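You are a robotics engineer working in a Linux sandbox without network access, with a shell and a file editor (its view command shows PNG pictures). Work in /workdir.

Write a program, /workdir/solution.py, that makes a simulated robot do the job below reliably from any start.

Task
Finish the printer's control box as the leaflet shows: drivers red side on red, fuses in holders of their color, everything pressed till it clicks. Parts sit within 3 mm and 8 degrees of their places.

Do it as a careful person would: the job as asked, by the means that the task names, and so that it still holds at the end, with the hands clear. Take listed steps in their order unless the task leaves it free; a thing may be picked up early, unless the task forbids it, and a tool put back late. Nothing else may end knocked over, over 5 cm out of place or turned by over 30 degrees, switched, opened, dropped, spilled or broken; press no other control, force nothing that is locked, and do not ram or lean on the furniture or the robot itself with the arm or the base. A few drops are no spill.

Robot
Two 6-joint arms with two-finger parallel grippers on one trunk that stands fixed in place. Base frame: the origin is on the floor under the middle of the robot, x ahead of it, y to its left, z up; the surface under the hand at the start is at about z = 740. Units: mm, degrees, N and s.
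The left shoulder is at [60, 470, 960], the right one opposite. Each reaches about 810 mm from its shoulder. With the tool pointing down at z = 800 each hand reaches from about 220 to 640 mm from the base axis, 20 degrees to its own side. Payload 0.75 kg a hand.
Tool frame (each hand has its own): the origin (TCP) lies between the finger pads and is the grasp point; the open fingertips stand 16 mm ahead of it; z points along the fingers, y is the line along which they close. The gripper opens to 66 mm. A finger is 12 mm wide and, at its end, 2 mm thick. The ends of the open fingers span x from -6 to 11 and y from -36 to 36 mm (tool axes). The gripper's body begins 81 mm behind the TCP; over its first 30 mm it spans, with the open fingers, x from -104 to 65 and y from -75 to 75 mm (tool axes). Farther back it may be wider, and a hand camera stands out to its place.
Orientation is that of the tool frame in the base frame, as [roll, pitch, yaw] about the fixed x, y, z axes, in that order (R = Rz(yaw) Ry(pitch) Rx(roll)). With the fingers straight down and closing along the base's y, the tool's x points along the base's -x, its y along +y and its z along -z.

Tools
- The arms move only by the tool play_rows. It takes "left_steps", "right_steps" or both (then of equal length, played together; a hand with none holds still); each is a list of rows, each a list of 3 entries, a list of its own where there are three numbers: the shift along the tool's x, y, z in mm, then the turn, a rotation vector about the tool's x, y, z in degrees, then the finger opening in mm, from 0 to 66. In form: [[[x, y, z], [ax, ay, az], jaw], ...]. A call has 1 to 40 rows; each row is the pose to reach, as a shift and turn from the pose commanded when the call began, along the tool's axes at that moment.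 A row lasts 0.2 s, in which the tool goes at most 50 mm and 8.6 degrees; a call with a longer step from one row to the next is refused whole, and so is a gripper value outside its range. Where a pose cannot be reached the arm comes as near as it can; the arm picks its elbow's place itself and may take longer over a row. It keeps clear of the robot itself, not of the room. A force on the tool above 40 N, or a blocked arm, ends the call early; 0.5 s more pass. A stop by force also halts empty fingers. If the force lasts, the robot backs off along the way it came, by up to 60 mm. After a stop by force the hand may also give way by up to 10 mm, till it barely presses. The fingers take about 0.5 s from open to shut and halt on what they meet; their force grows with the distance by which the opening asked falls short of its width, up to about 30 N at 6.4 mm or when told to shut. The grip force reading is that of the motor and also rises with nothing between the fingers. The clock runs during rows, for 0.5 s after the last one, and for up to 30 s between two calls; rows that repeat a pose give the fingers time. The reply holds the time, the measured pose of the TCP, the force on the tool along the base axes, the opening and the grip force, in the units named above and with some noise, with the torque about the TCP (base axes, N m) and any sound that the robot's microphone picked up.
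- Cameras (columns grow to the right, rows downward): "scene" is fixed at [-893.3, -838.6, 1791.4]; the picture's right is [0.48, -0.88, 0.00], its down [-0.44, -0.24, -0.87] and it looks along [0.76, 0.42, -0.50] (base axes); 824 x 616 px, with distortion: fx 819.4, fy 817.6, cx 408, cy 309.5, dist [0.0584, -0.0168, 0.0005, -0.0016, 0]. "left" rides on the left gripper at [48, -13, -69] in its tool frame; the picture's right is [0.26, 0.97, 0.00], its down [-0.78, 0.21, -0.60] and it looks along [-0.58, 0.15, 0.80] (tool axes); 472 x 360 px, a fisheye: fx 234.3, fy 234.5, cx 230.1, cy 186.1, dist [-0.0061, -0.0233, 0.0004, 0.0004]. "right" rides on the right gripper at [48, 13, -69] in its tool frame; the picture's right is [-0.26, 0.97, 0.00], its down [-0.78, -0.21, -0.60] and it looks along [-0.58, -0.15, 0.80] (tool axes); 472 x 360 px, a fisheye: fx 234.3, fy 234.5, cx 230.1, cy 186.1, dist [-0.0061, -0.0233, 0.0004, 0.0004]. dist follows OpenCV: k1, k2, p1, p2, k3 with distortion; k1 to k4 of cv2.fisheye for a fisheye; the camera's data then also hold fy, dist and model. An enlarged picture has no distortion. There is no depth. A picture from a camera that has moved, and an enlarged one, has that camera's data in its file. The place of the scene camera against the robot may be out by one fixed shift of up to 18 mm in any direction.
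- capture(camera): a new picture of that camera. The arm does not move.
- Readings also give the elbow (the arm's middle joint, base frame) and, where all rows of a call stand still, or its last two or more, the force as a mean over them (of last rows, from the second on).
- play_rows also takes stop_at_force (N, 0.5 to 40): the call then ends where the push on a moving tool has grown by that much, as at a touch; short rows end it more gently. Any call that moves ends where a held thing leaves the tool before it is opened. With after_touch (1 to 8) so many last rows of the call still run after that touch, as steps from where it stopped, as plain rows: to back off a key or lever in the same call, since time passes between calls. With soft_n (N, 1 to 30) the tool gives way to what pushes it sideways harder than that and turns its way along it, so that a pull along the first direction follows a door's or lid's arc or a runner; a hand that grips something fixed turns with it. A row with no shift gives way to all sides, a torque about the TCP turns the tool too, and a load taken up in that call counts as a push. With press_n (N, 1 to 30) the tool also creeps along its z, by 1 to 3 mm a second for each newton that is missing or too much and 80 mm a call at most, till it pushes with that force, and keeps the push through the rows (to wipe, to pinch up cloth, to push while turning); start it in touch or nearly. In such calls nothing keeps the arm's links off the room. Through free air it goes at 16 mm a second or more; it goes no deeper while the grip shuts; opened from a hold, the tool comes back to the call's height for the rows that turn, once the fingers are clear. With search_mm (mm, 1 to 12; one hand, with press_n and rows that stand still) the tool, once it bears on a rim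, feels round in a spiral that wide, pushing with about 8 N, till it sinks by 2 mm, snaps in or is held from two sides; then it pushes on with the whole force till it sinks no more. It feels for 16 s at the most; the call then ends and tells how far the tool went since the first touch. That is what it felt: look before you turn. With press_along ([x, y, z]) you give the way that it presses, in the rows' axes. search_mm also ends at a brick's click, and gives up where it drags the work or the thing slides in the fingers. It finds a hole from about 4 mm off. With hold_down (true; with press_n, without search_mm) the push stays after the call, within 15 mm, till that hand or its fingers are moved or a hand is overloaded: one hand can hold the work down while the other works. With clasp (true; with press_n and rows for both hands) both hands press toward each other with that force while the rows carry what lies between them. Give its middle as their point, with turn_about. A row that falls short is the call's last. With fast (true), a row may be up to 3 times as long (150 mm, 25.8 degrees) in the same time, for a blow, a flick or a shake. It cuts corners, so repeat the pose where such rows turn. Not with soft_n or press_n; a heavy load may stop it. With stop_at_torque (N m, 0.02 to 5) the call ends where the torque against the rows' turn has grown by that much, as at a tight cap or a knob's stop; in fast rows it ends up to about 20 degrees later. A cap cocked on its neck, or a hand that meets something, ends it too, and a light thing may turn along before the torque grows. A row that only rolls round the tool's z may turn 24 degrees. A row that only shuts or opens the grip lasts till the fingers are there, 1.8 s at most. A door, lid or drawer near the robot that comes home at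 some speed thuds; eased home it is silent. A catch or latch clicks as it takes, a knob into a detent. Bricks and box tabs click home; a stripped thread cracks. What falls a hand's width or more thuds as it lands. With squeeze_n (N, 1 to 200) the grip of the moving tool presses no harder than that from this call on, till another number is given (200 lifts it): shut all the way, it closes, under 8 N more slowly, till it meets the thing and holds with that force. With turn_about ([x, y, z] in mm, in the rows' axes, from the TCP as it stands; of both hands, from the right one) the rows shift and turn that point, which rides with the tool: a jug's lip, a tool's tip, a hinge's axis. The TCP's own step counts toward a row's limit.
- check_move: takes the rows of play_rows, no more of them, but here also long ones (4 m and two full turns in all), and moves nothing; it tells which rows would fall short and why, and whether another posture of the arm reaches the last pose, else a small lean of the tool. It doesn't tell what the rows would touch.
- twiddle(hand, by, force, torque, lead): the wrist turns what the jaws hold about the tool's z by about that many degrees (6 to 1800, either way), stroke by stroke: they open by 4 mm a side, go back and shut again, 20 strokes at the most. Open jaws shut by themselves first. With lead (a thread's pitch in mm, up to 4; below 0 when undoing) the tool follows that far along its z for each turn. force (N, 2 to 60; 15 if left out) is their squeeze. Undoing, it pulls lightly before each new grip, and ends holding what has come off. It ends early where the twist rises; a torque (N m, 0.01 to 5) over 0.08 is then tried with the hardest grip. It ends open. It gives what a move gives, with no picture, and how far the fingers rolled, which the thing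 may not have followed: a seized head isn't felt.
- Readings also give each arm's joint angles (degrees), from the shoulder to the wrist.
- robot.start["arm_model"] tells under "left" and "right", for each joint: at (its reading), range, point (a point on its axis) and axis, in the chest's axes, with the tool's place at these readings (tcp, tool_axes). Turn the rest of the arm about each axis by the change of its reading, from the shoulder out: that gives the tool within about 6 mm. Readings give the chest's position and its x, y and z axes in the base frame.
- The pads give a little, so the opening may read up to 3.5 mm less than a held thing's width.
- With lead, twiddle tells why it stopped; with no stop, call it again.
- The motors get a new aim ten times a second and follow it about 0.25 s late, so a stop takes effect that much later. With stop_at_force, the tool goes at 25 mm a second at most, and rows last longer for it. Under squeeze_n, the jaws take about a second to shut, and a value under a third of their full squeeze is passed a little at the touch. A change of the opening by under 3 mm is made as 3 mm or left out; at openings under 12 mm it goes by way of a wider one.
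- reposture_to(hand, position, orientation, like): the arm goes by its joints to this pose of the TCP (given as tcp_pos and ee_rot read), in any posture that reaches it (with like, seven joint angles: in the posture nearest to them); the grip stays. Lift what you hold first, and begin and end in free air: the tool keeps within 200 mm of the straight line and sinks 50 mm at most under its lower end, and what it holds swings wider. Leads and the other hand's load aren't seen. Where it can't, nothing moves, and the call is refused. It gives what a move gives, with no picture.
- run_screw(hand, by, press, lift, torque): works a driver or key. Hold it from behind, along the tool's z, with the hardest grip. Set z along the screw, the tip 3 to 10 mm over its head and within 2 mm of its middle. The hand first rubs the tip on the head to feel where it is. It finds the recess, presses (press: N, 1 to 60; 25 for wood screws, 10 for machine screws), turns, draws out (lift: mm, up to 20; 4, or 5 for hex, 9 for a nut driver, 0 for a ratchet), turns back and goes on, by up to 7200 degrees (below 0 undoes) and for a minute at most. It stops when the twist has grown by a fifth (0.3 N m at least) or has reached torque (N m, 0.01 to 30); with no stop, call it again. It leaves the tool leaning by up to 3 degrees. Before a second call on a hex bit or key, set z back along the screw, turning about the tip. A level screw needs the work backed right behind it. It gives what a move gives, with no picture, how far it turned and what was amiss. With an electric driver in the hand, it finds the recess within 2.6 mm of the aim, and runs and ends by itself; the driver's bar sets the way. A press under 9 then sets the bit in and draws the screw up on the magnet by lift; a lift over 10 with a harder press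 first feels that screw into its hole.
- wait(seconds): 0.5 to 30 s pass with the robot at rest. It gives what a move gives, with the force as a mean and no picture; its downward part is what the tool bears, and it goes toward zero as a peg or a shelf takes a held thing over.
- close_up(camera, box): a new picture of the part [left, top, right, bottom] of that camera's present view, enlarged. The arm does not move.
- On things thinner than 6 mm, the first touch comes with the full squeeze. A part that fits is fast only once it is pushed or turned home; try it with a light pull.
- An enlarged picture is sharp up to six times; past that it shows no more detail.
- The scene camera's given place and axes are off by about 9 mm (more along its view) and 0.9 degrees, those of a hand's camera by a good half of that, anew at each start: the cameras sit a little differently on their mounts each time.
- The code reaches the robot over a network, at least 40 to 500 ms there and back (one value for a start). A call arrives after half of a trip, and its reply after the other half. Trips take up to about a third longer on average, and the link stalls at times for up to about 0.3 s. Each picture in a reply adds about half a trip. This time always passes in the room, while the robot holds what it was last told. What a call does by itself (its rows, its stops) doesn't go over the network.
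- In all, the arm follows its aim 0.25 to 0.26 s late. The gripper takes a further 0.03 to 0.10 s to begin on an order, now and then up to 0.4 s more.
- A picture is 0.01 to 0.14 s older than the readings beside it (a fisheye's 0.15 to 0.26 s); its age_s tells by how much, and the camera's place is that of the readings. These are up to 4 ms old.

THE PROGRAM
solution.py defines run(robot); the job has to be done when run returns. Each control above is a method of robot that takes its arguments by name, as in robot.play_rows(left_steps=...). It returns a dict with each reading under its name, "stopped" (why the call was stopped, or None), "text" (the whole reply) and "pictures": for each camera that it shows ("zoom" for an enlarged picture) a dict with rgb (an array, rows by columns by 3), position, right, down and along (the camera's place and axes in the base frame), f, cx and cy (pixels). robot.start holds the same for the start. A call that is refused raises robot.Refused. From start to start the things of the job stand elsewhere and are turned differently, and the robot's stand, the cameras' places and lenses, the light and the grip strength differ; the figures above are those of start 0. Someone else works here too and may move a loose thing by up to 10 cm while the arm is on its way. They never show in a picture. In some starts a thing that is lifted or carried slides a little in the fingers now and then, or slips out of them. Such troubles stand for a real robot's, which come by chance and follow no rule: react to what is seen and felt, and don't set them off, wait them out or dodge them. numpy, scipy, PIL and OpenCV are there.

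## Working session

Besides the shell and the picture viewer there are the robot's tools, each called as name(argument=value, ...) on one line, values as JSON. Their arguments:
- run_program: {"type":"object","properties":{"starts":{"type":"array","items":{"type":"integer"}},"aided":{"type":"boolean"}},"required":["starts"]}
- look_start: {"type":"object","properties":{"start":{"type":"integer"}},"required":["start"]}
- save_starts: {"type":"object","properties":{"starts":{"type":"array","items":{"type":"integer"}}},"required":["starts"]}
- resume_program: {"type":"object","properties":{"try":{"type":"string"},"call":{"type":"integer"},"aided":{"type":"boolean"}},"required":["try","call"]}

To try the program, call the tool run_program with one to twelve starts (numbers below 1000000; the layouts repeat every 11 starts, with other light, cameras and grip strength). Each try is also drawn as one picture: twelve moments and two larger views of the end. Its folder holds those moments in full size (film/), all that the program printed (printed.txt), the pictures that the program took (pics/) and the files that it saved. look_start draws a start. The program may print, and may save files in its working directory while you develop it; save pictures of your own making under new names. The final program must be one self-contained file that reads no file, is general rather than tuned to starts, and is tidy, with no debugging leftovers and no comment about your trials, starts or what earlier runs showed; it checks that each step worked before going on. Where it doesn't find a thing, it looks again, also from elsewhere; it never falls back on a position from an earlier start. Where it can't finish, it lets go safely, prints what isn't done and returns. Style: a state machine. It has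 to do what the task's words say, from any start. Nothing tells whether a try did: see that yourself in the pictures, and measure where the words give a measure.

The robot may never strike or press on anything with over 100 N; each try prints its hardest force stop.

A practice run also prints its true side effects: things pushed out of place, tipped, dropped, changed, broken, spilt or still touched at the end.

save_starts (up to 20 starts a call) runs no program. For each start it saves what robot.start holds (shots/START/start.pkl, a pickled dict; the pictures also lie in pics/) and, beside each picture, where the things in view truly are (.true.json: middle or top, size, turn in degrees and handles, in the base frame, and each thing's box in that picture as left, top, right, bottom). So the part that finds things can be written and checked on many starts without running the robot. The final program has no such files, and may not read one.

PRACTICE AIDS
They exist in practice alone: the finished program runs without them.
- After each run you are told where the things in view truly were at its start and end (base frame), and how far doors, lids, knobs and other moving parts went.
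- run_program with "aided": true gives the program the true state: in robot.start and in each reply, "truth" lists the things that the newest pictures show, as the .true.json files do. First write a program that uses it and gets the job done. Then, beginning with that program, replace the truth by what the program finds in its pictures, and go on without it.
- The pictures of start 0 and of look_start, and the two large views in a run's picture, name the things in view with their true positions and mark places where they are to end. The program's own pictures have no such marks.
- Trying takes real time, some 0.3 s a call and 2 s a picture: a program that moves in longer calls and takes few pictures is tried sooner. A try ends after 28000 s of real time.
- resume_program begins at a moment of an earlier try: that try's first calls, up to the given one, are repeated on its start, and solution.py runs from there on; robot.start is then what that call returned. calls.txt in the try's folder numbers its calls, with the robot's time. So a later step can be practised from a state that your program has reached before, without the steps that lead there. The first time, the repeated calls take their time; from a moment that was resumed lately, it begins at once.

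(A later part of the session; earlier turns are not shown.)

View /tmp/pre2.png

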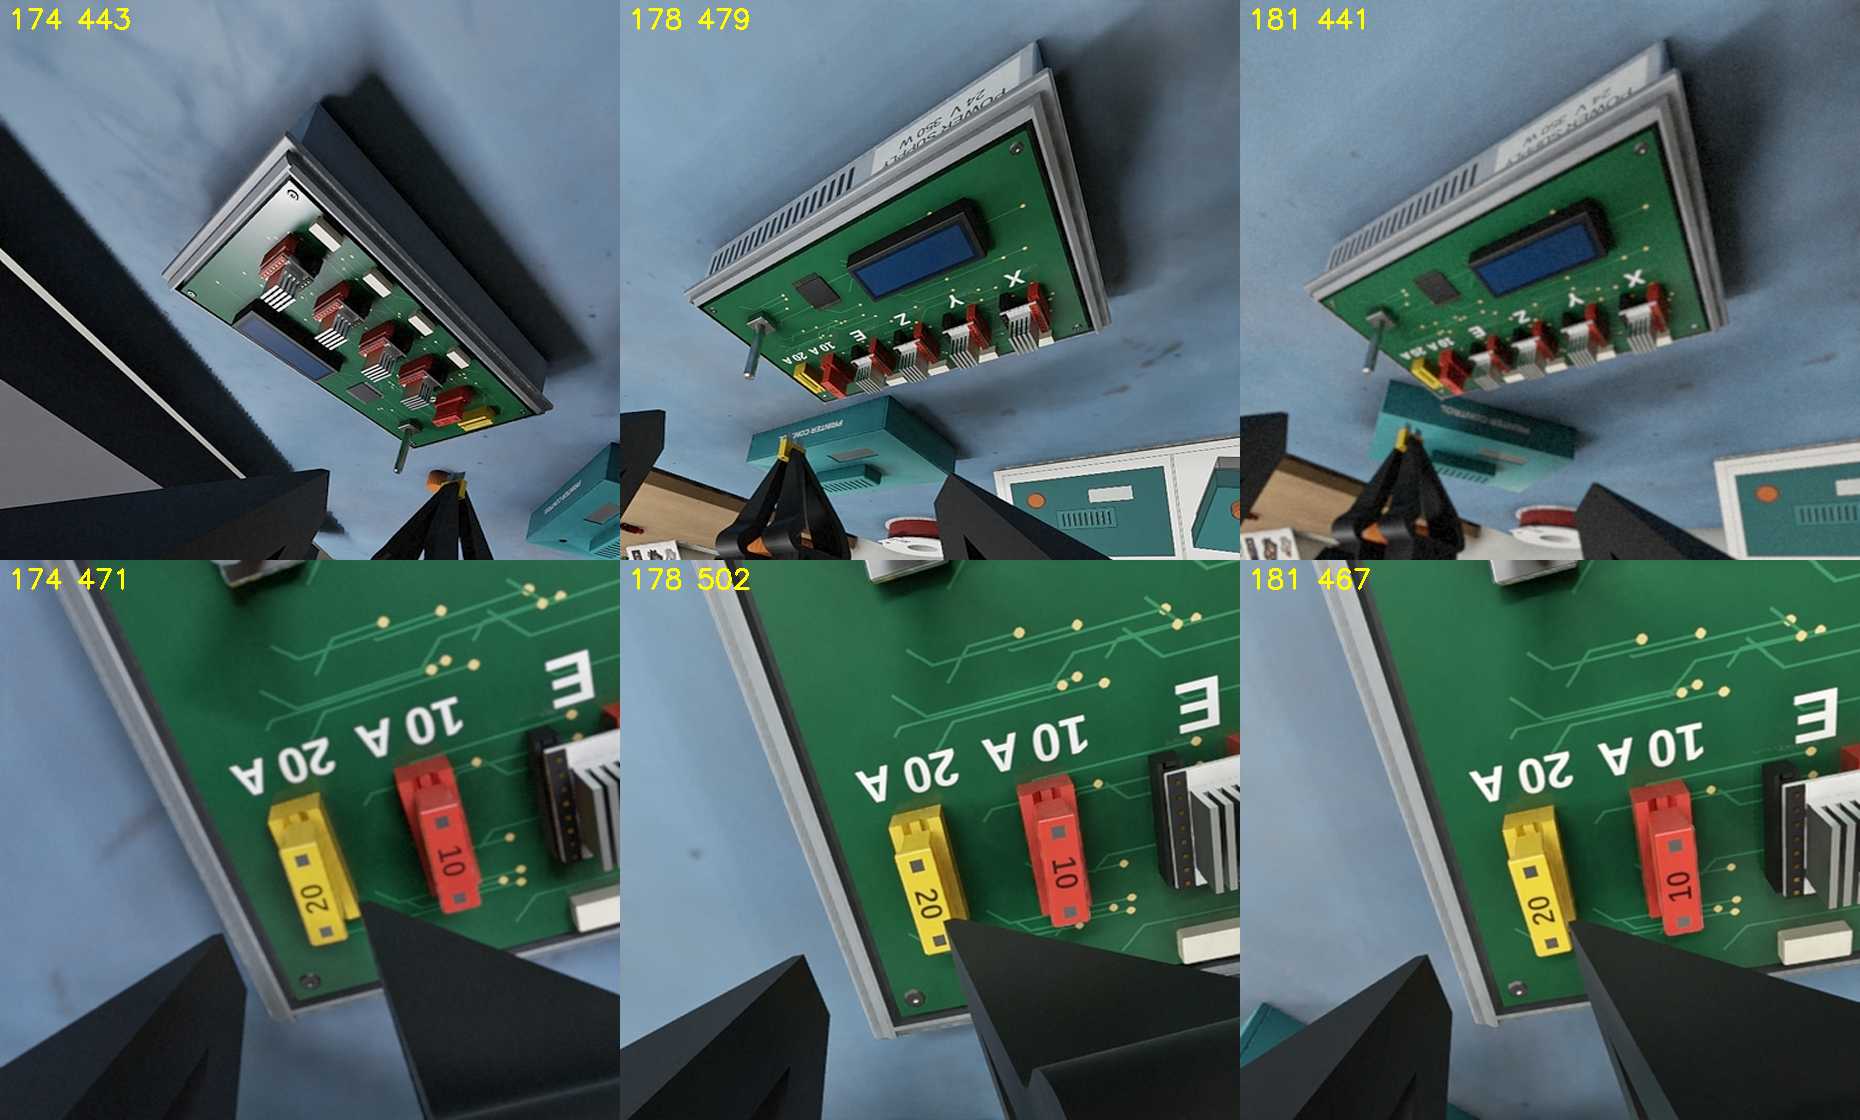

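View /tmp/end.png

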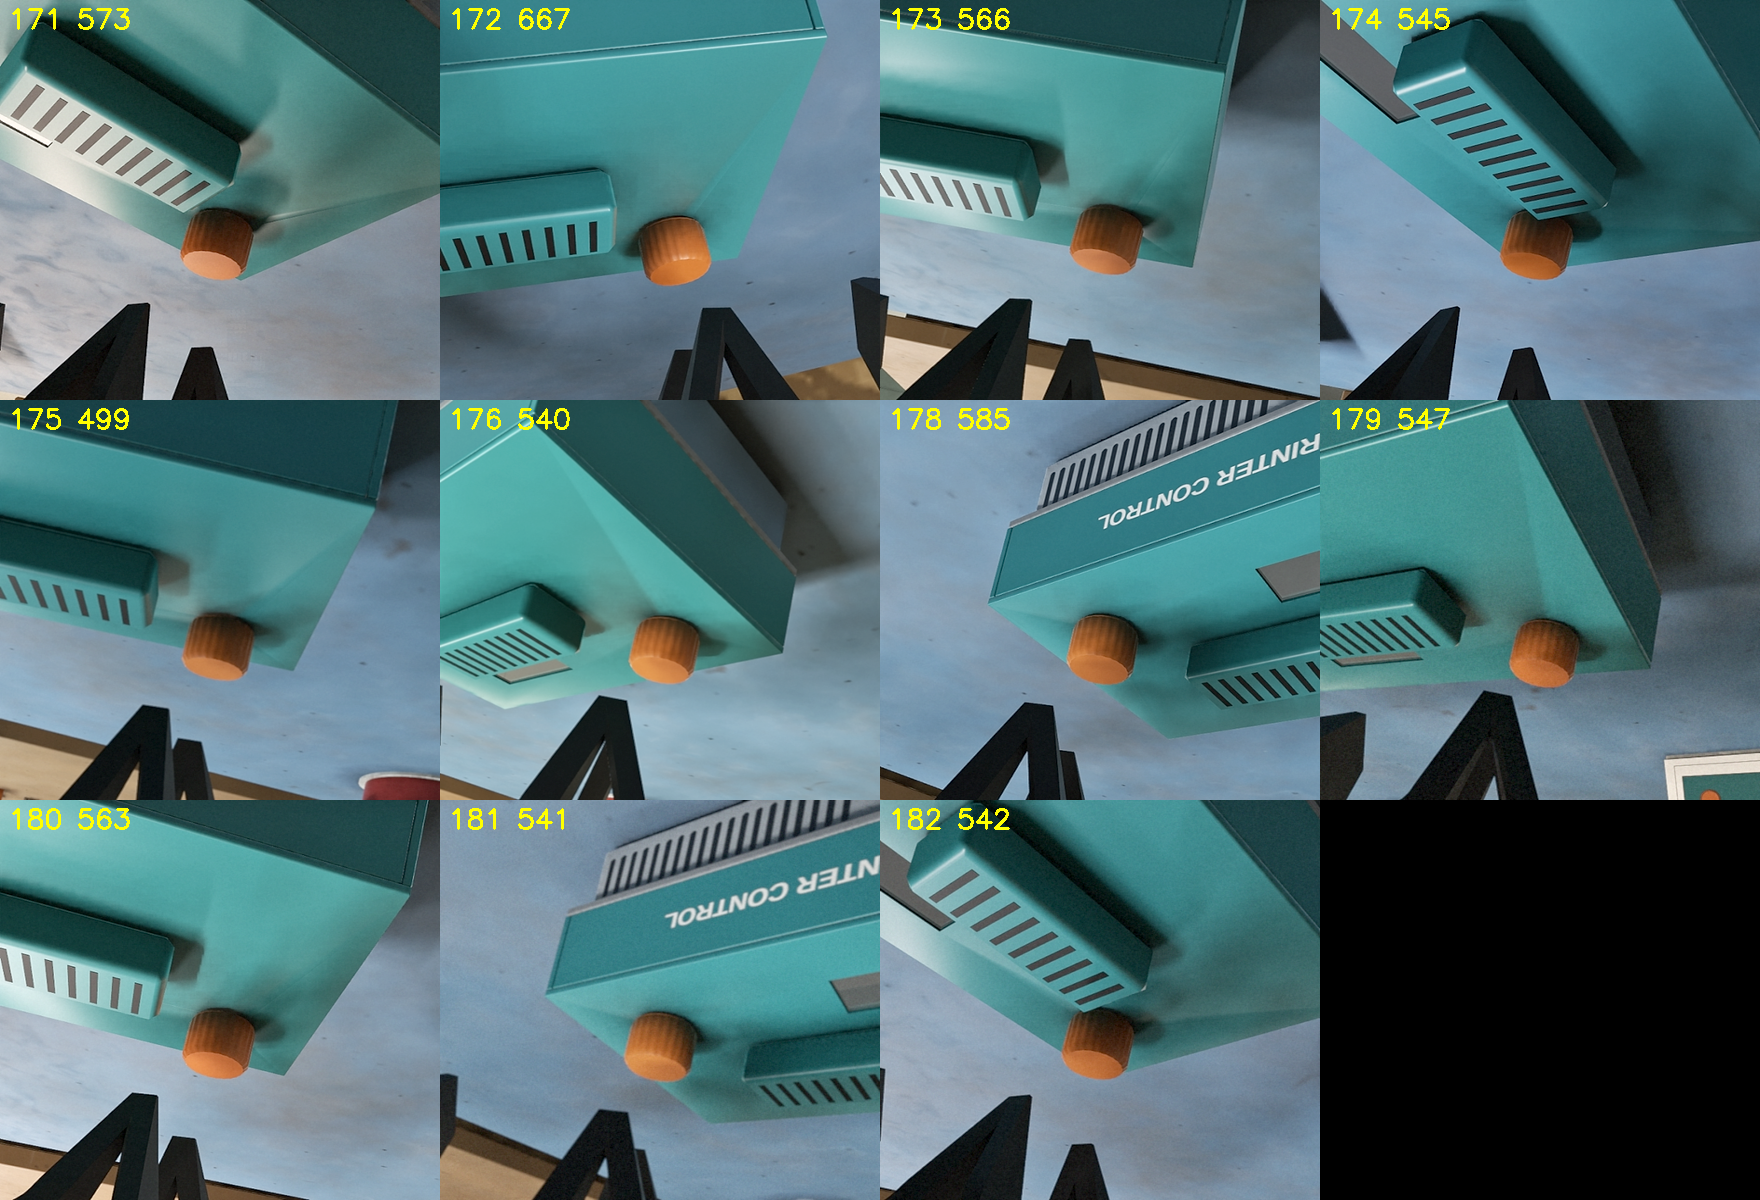

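View /tmp/end2.png

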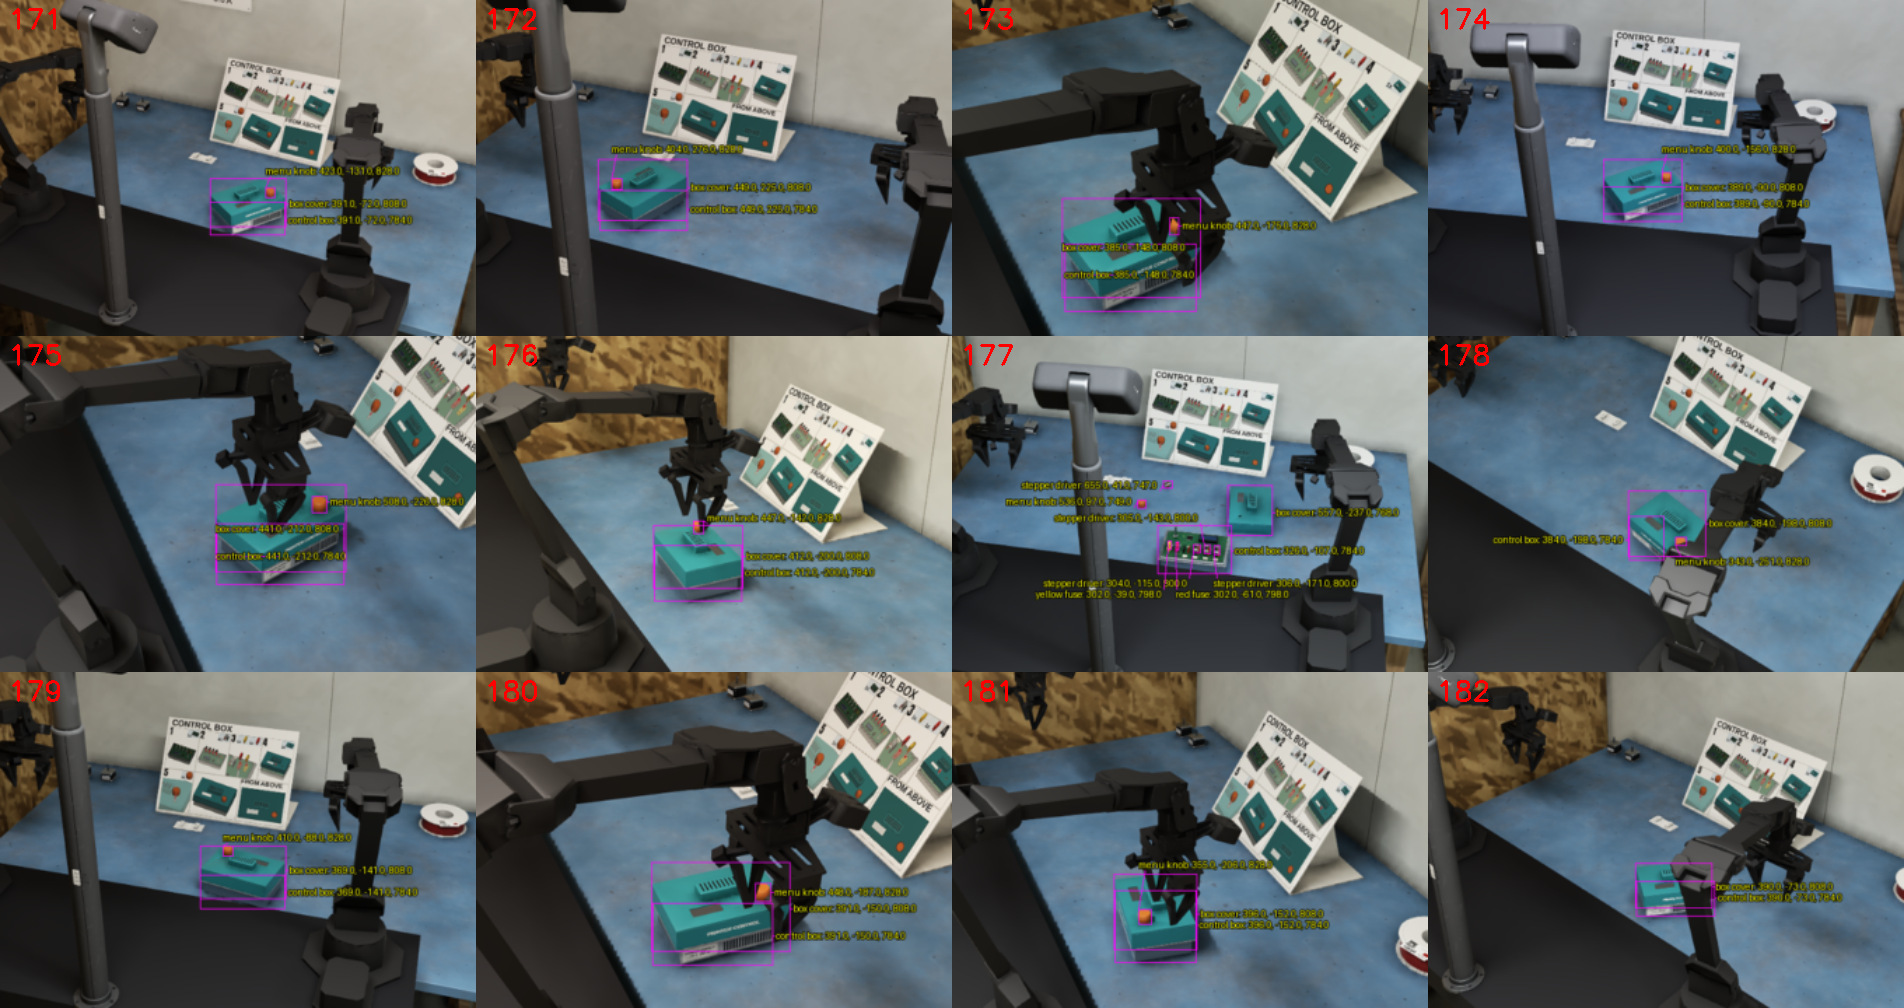

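```bash
cd /workdir; cmp solution.py solution_053.py && cat > solution.py <<'E'
def show(tag, reply):
    print(tag, reply.get("left_tcp_pos"), reply.get("left_grip_width"), reply.get("stopped"))
    for t in reply.get("truth") or []:
        if "driver" in str(t):
            print("   ", t)


def run(robot):
    show("before", robot.capture(camera="left"))
    show("before", robot.capture(camera="scene"))
    show("shut", robot.play_rows(left_steps=[[[0, 0, 0], [0, 0, 0], 0]] * 5, squeeze_n=9))
    show("after", robot.capture(camera="left"))
    show("after", robot.capture(camera="scene"))
E
sed -n 195,212p src/d_arm.py
```

```text
            if self.slipped:
                raise Trouble(f"the {self.side} hand has lost the {self.load.kind.name}")

    def settle(self):
        """If the aim is not known, command the pose that the hand is in. That is refused near the other hand."""
        if self.adrift:
            aim = self.angles + SAG
            pose = self.forward(aim) @ inverse(TIP)
            tilt = Rotation.from_matrix(pose[:3, :3]).as_euler("xyz", degrees=True)
            with contextlib.suppress(Trouble):
                self.link.call("reposture_to", hand=self.side, position=pose[:3, 3].tolist(), orientation=tilt.tolist())
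                self.aim, self.adrift = aim, False

    def grip(self, jaw, squeeze=FULL_SQUEEZE):
        self.play([], jaw, rest=5, squeeze_n=squeeze)

    def relax(self):
        """Stop pushing on whatever the hand touches."""
```

resume_program(try="053_start177", call=224, aided=true)

```text
start 177: the program ran to its end; ended at 564 s after 5 calls; force stops 0; side effects: none; picture: runs/054_start177/film.png
truly, at the start (base frame, mm): control box middle [394.0, -30.0, 784.0], turned 90.0 degrees; stepper driver middle [464.0, 196.0, 747.0], turned -76.0 degrees; stepper driver middle [473.0, 131.0, 747.0], turned 112.0 degrees; stepper driver middle [674.0, 122.0, 747.0], turned 80.0 degrees; stepper driver middle [533.0, -23.0, 747.0], turned -67.0 degrees; red fuse middle [533.0, -72.0, 743.0], turned -3.0 degrees; yellow fuse middle [295.0, 82.0, 743.0], turned -165.0 degrees; box cover middle [557.0, -237.0, 768.0], turned -174.0 degrees; menu knob middle [536.0, 97.0, 749.0], turned 33.0 degrees
truly, at the end (base frame, mm): control box middle [326.0, -107.0, 784.0], turned 92.0 degrees; stepper driver middle [305.0, -143.0, 800.0], turned 91.0 degrees; stepper driver middle [306.0, -171.0, 800.0], turned 93.0 degrees; stepper driver middle [655.0, 41.0, 747.0], turned 56.0 degrees; stepper driver middle [304.0, -115.0, 800.0], turned 92.0 degrees; red fuse middle [533.0, -72.0, 743.0], turned -3.0 degrees; yellow fuse middle [295.0, 82.0, 743.0], turned -165.0 degrees; box cover middle [557.0, -237.0, 768.0], turned -174.0 degrees; menu knob middle [536.0, 97.0, 749.0], turned 33.0 degrees; fuse rack middle [647.0, 205.0, 746.0], turned -90.0 degrees; leaflet middle [868.0, -60.0, 873.0], turned -94.0 degrees
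 92.0, 'tilt': 0, 'foot_top_z': [789.0, 812.0]}
before None None None
    {'name': 'stepper driver', 'centre': [305.0, -143.0, 800.0], 'size': [16.0, 20.0, 22.0], 'yaw': 91.0, 'tilt': 0, 'foot_top_z': [789.0, 812.0]}
    {'name': 'stepper driver', 'centre': [306.0, -171.0, 800.0], 'size': [16.0, 20.0, 22.0], 'yaw': 93.0, 'tilt': 0, 'foot_top_z': [789.0, 812.0]}
    {'name': 'stepper driver', 'centre': [655.0, 41.0, 747.0], 'size': [16.0, 20.0, 22.0], 'yaw': 56.0, 'tilt': 104, 'foot_top_z': [737.0, 757.0]}
    {'name': 'stepper driver', 'centre': [304.0, -115.0, 800.0], 'size': [16.0, 20.0, 22.0], 'yaw': 92.0, 'tilt': 0, 'foot_top_z': [789.0, 812.0]}
shut [668.6, 115.5, 758.6] 0.0 None
    {'name': 'stepper driver', 'centre': [305.0, -143.0, 800.0], 'size': [16.0, 20.0, 22.0], 'yaw': 91.0, 'tilt': 0, 'foot_top_z': [789.0, 812.0]}
    {'name': 'stepper driver', 'centre': [306.0, -171.0, 800.0], 'size': [16.0, 20.0, 22.0], 'yaw': 93.0, 'tilt': 0, 'foot_top_z': [789.0, 812.0]}
    {'name': 'stepper driver', 'centre': [655.0, 41.0, 747.0], 'size': [16.0, 20.0, 22.0], 'yaw': 56.0, 'tilt': 104, 'foot_top_z': [737.0, 757.0]}
    {'name': 'stepper driver', 'centre': [304.0, -115.0, 800.0], 'size': [16.0, 20.0, 22.0], 'yaw': 92.0, 'tilt': 0, 'foot_top_z': [789.0, 812.0]}
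after None None None
    {'name': 'stepper driver', 'centre': [305.0, -143.0, 800.0], 'size': [16.0, 20.0, 22.0], 'yaw': 91.0, 'tilt': 0, 'foot_top_z': [789.0, 812.0]}
    {'name': 'stepper driver', 'centre': [306.0, -171.0, 800.0], 'size': [16.0, 20.0, 22.0], 'yaw': 93.0, 'tilt': 0, 'foot_top_z': [789.0, 812.0]}
    {'name': 'stepper driver', 'centre': [655.0, 41.0, 747.0], 'size': [16.0, 20.0, 22.0], 'yaw': 56.0, 'tilt': 104, 'foot_top_z': [737.0, 757.0]}
    {'name': 'stepper driver', 'centre': [304.0, -115.0, 800.0], 'size': [16.0, 20.0, 22.0], 'yaw': 92.0, 'tilt': 0, 'foot_top_z': [789.0, 812.0]}
after None None None
    {'name': 'stepper driver', 'centre': [305.0, -143.0, 800.0], 'size': [16.0, 20.0, 22.0], 'yaw': 91.0, 'tilt': 0, 'foot_top_z': [789.0, 812.0]}
    {'name': 'stepper driver', 'centre': [306.0, -171.0, 800.0], 'size': [16.0, 20.0, 22.0], 'yaw': 93.0, 'tilt': 0, 'foot_top_z': [789.0, 812.0]}
    {'name': 'stepper driver', 'centre': [655.0, 41.0, 747.0], 'size': [16.0, 20.0, 22.0], 'yaw': 56.0, 'tilt': 104, 'foot_top_z': [737.0, 757.0]}
    {'name': 'stepper driver', 'centre': [304.0, -115.0, 800.0], 'size': [16.0, 20.0, 22.0], 'yaw': 92.0, 'tilt': 0, 'foot_top_z': [789.0, 812.0]}
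```

```bash
cd /workdir; cat > solution.py <<'E'
def run(robot):
    print(robot.start["left_tcp_pos"], robot.start["left_grip_width"])
    for t in robot.capture(camera="scene")["truth"]:
        if t["name"] == "stepper driver" and t["centre"][2] < 770:
            print(t)
    robot.capture(camera="left")
E
```

```text
(no output)
```

resume_program(try="053_start177", call=220, aided=true)

```text
start 177: the program ran to its end; ended at 549 s after 2 calls; force stops 0; side effects: none; picture: runs/055_start177/film.png
truly, at the start (base frame, mm): control box middle [394.0, -30.0, 784.0], turned 90.0 degrees; stepper driver middle [464.0, 196.0, 747.0], turned -76.0 degrees; stepper driver middle [473.0, 131.0, 747.0], turned 112.0 degrees; stepper driver middle [674.0, 122.0, 747.0], turned 80.0 degrees; stepper driver middle [533.0, -23.0, 747.0], turned -67.0 degrees; red fuse middle [533.0, -72.0, 743.0], turned -3.0 degrees; yellow fuse middle [295.0, 82.0, 743.0], turned -165.0 degrees; box cover middle [557.0, -237.0, 768.0], turned -174.0 degrees; menu knob middle [536.0, 97.0, 749.0], turned 33.0 degrees
truly, at the end (base frame, mm): control box middle [326.0, -107.0, 784.0], turned 92.0 degrees; stepper driver middle [305.0, -143.0, 800.0], turned 91.0 degrees; stepper driver middle [306.0, -171.0, 800.0], turned 93.0 degrees; stepper driver middle [674.0, 122.0, 747.0], turned 80.0 degrees; stepper driver middle [304.0, -115.0, 800.0], turned 92.0 degrees; red fuse middle [533.0, -72.0, 743.0], turned -3.0 degrees; yellow fuse middle [295.0, 82.0, 743.0], turned -165.0 degrees; box cover middle [557.0, -237.0, 768.0], turned -174.0 degrees; menu knob middle [536.0, 97.0, 749.0], turned 33.0 degrees; fuse rack middle [647.0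, 205.0, 746.0], turned -90.0 degrees; leaflet middle [868.0, -60.0, 873.0], turned -94.0 degrees
[649.9, 125.1, 760.9] 36.7
{'name': 'stepper driver', 'centre': [674.0, 122.0, 747.0], 'size': [16.0, 20.0, 22.0], 'yaw': 80.0, 'tilt': 104, 'foot_top_z': [737.0, 757.0]}
```

```bash
cd /workdir; cp solution_053.py solution.py; cmp solution.py runs/053_start182/solution.py && echo "restored = the file that was tried"; ls runs/055_start177/pics
```

```text
restored = the file that was tried
264_scene.json
264_scene.png
265_left.json
265_left.png
```

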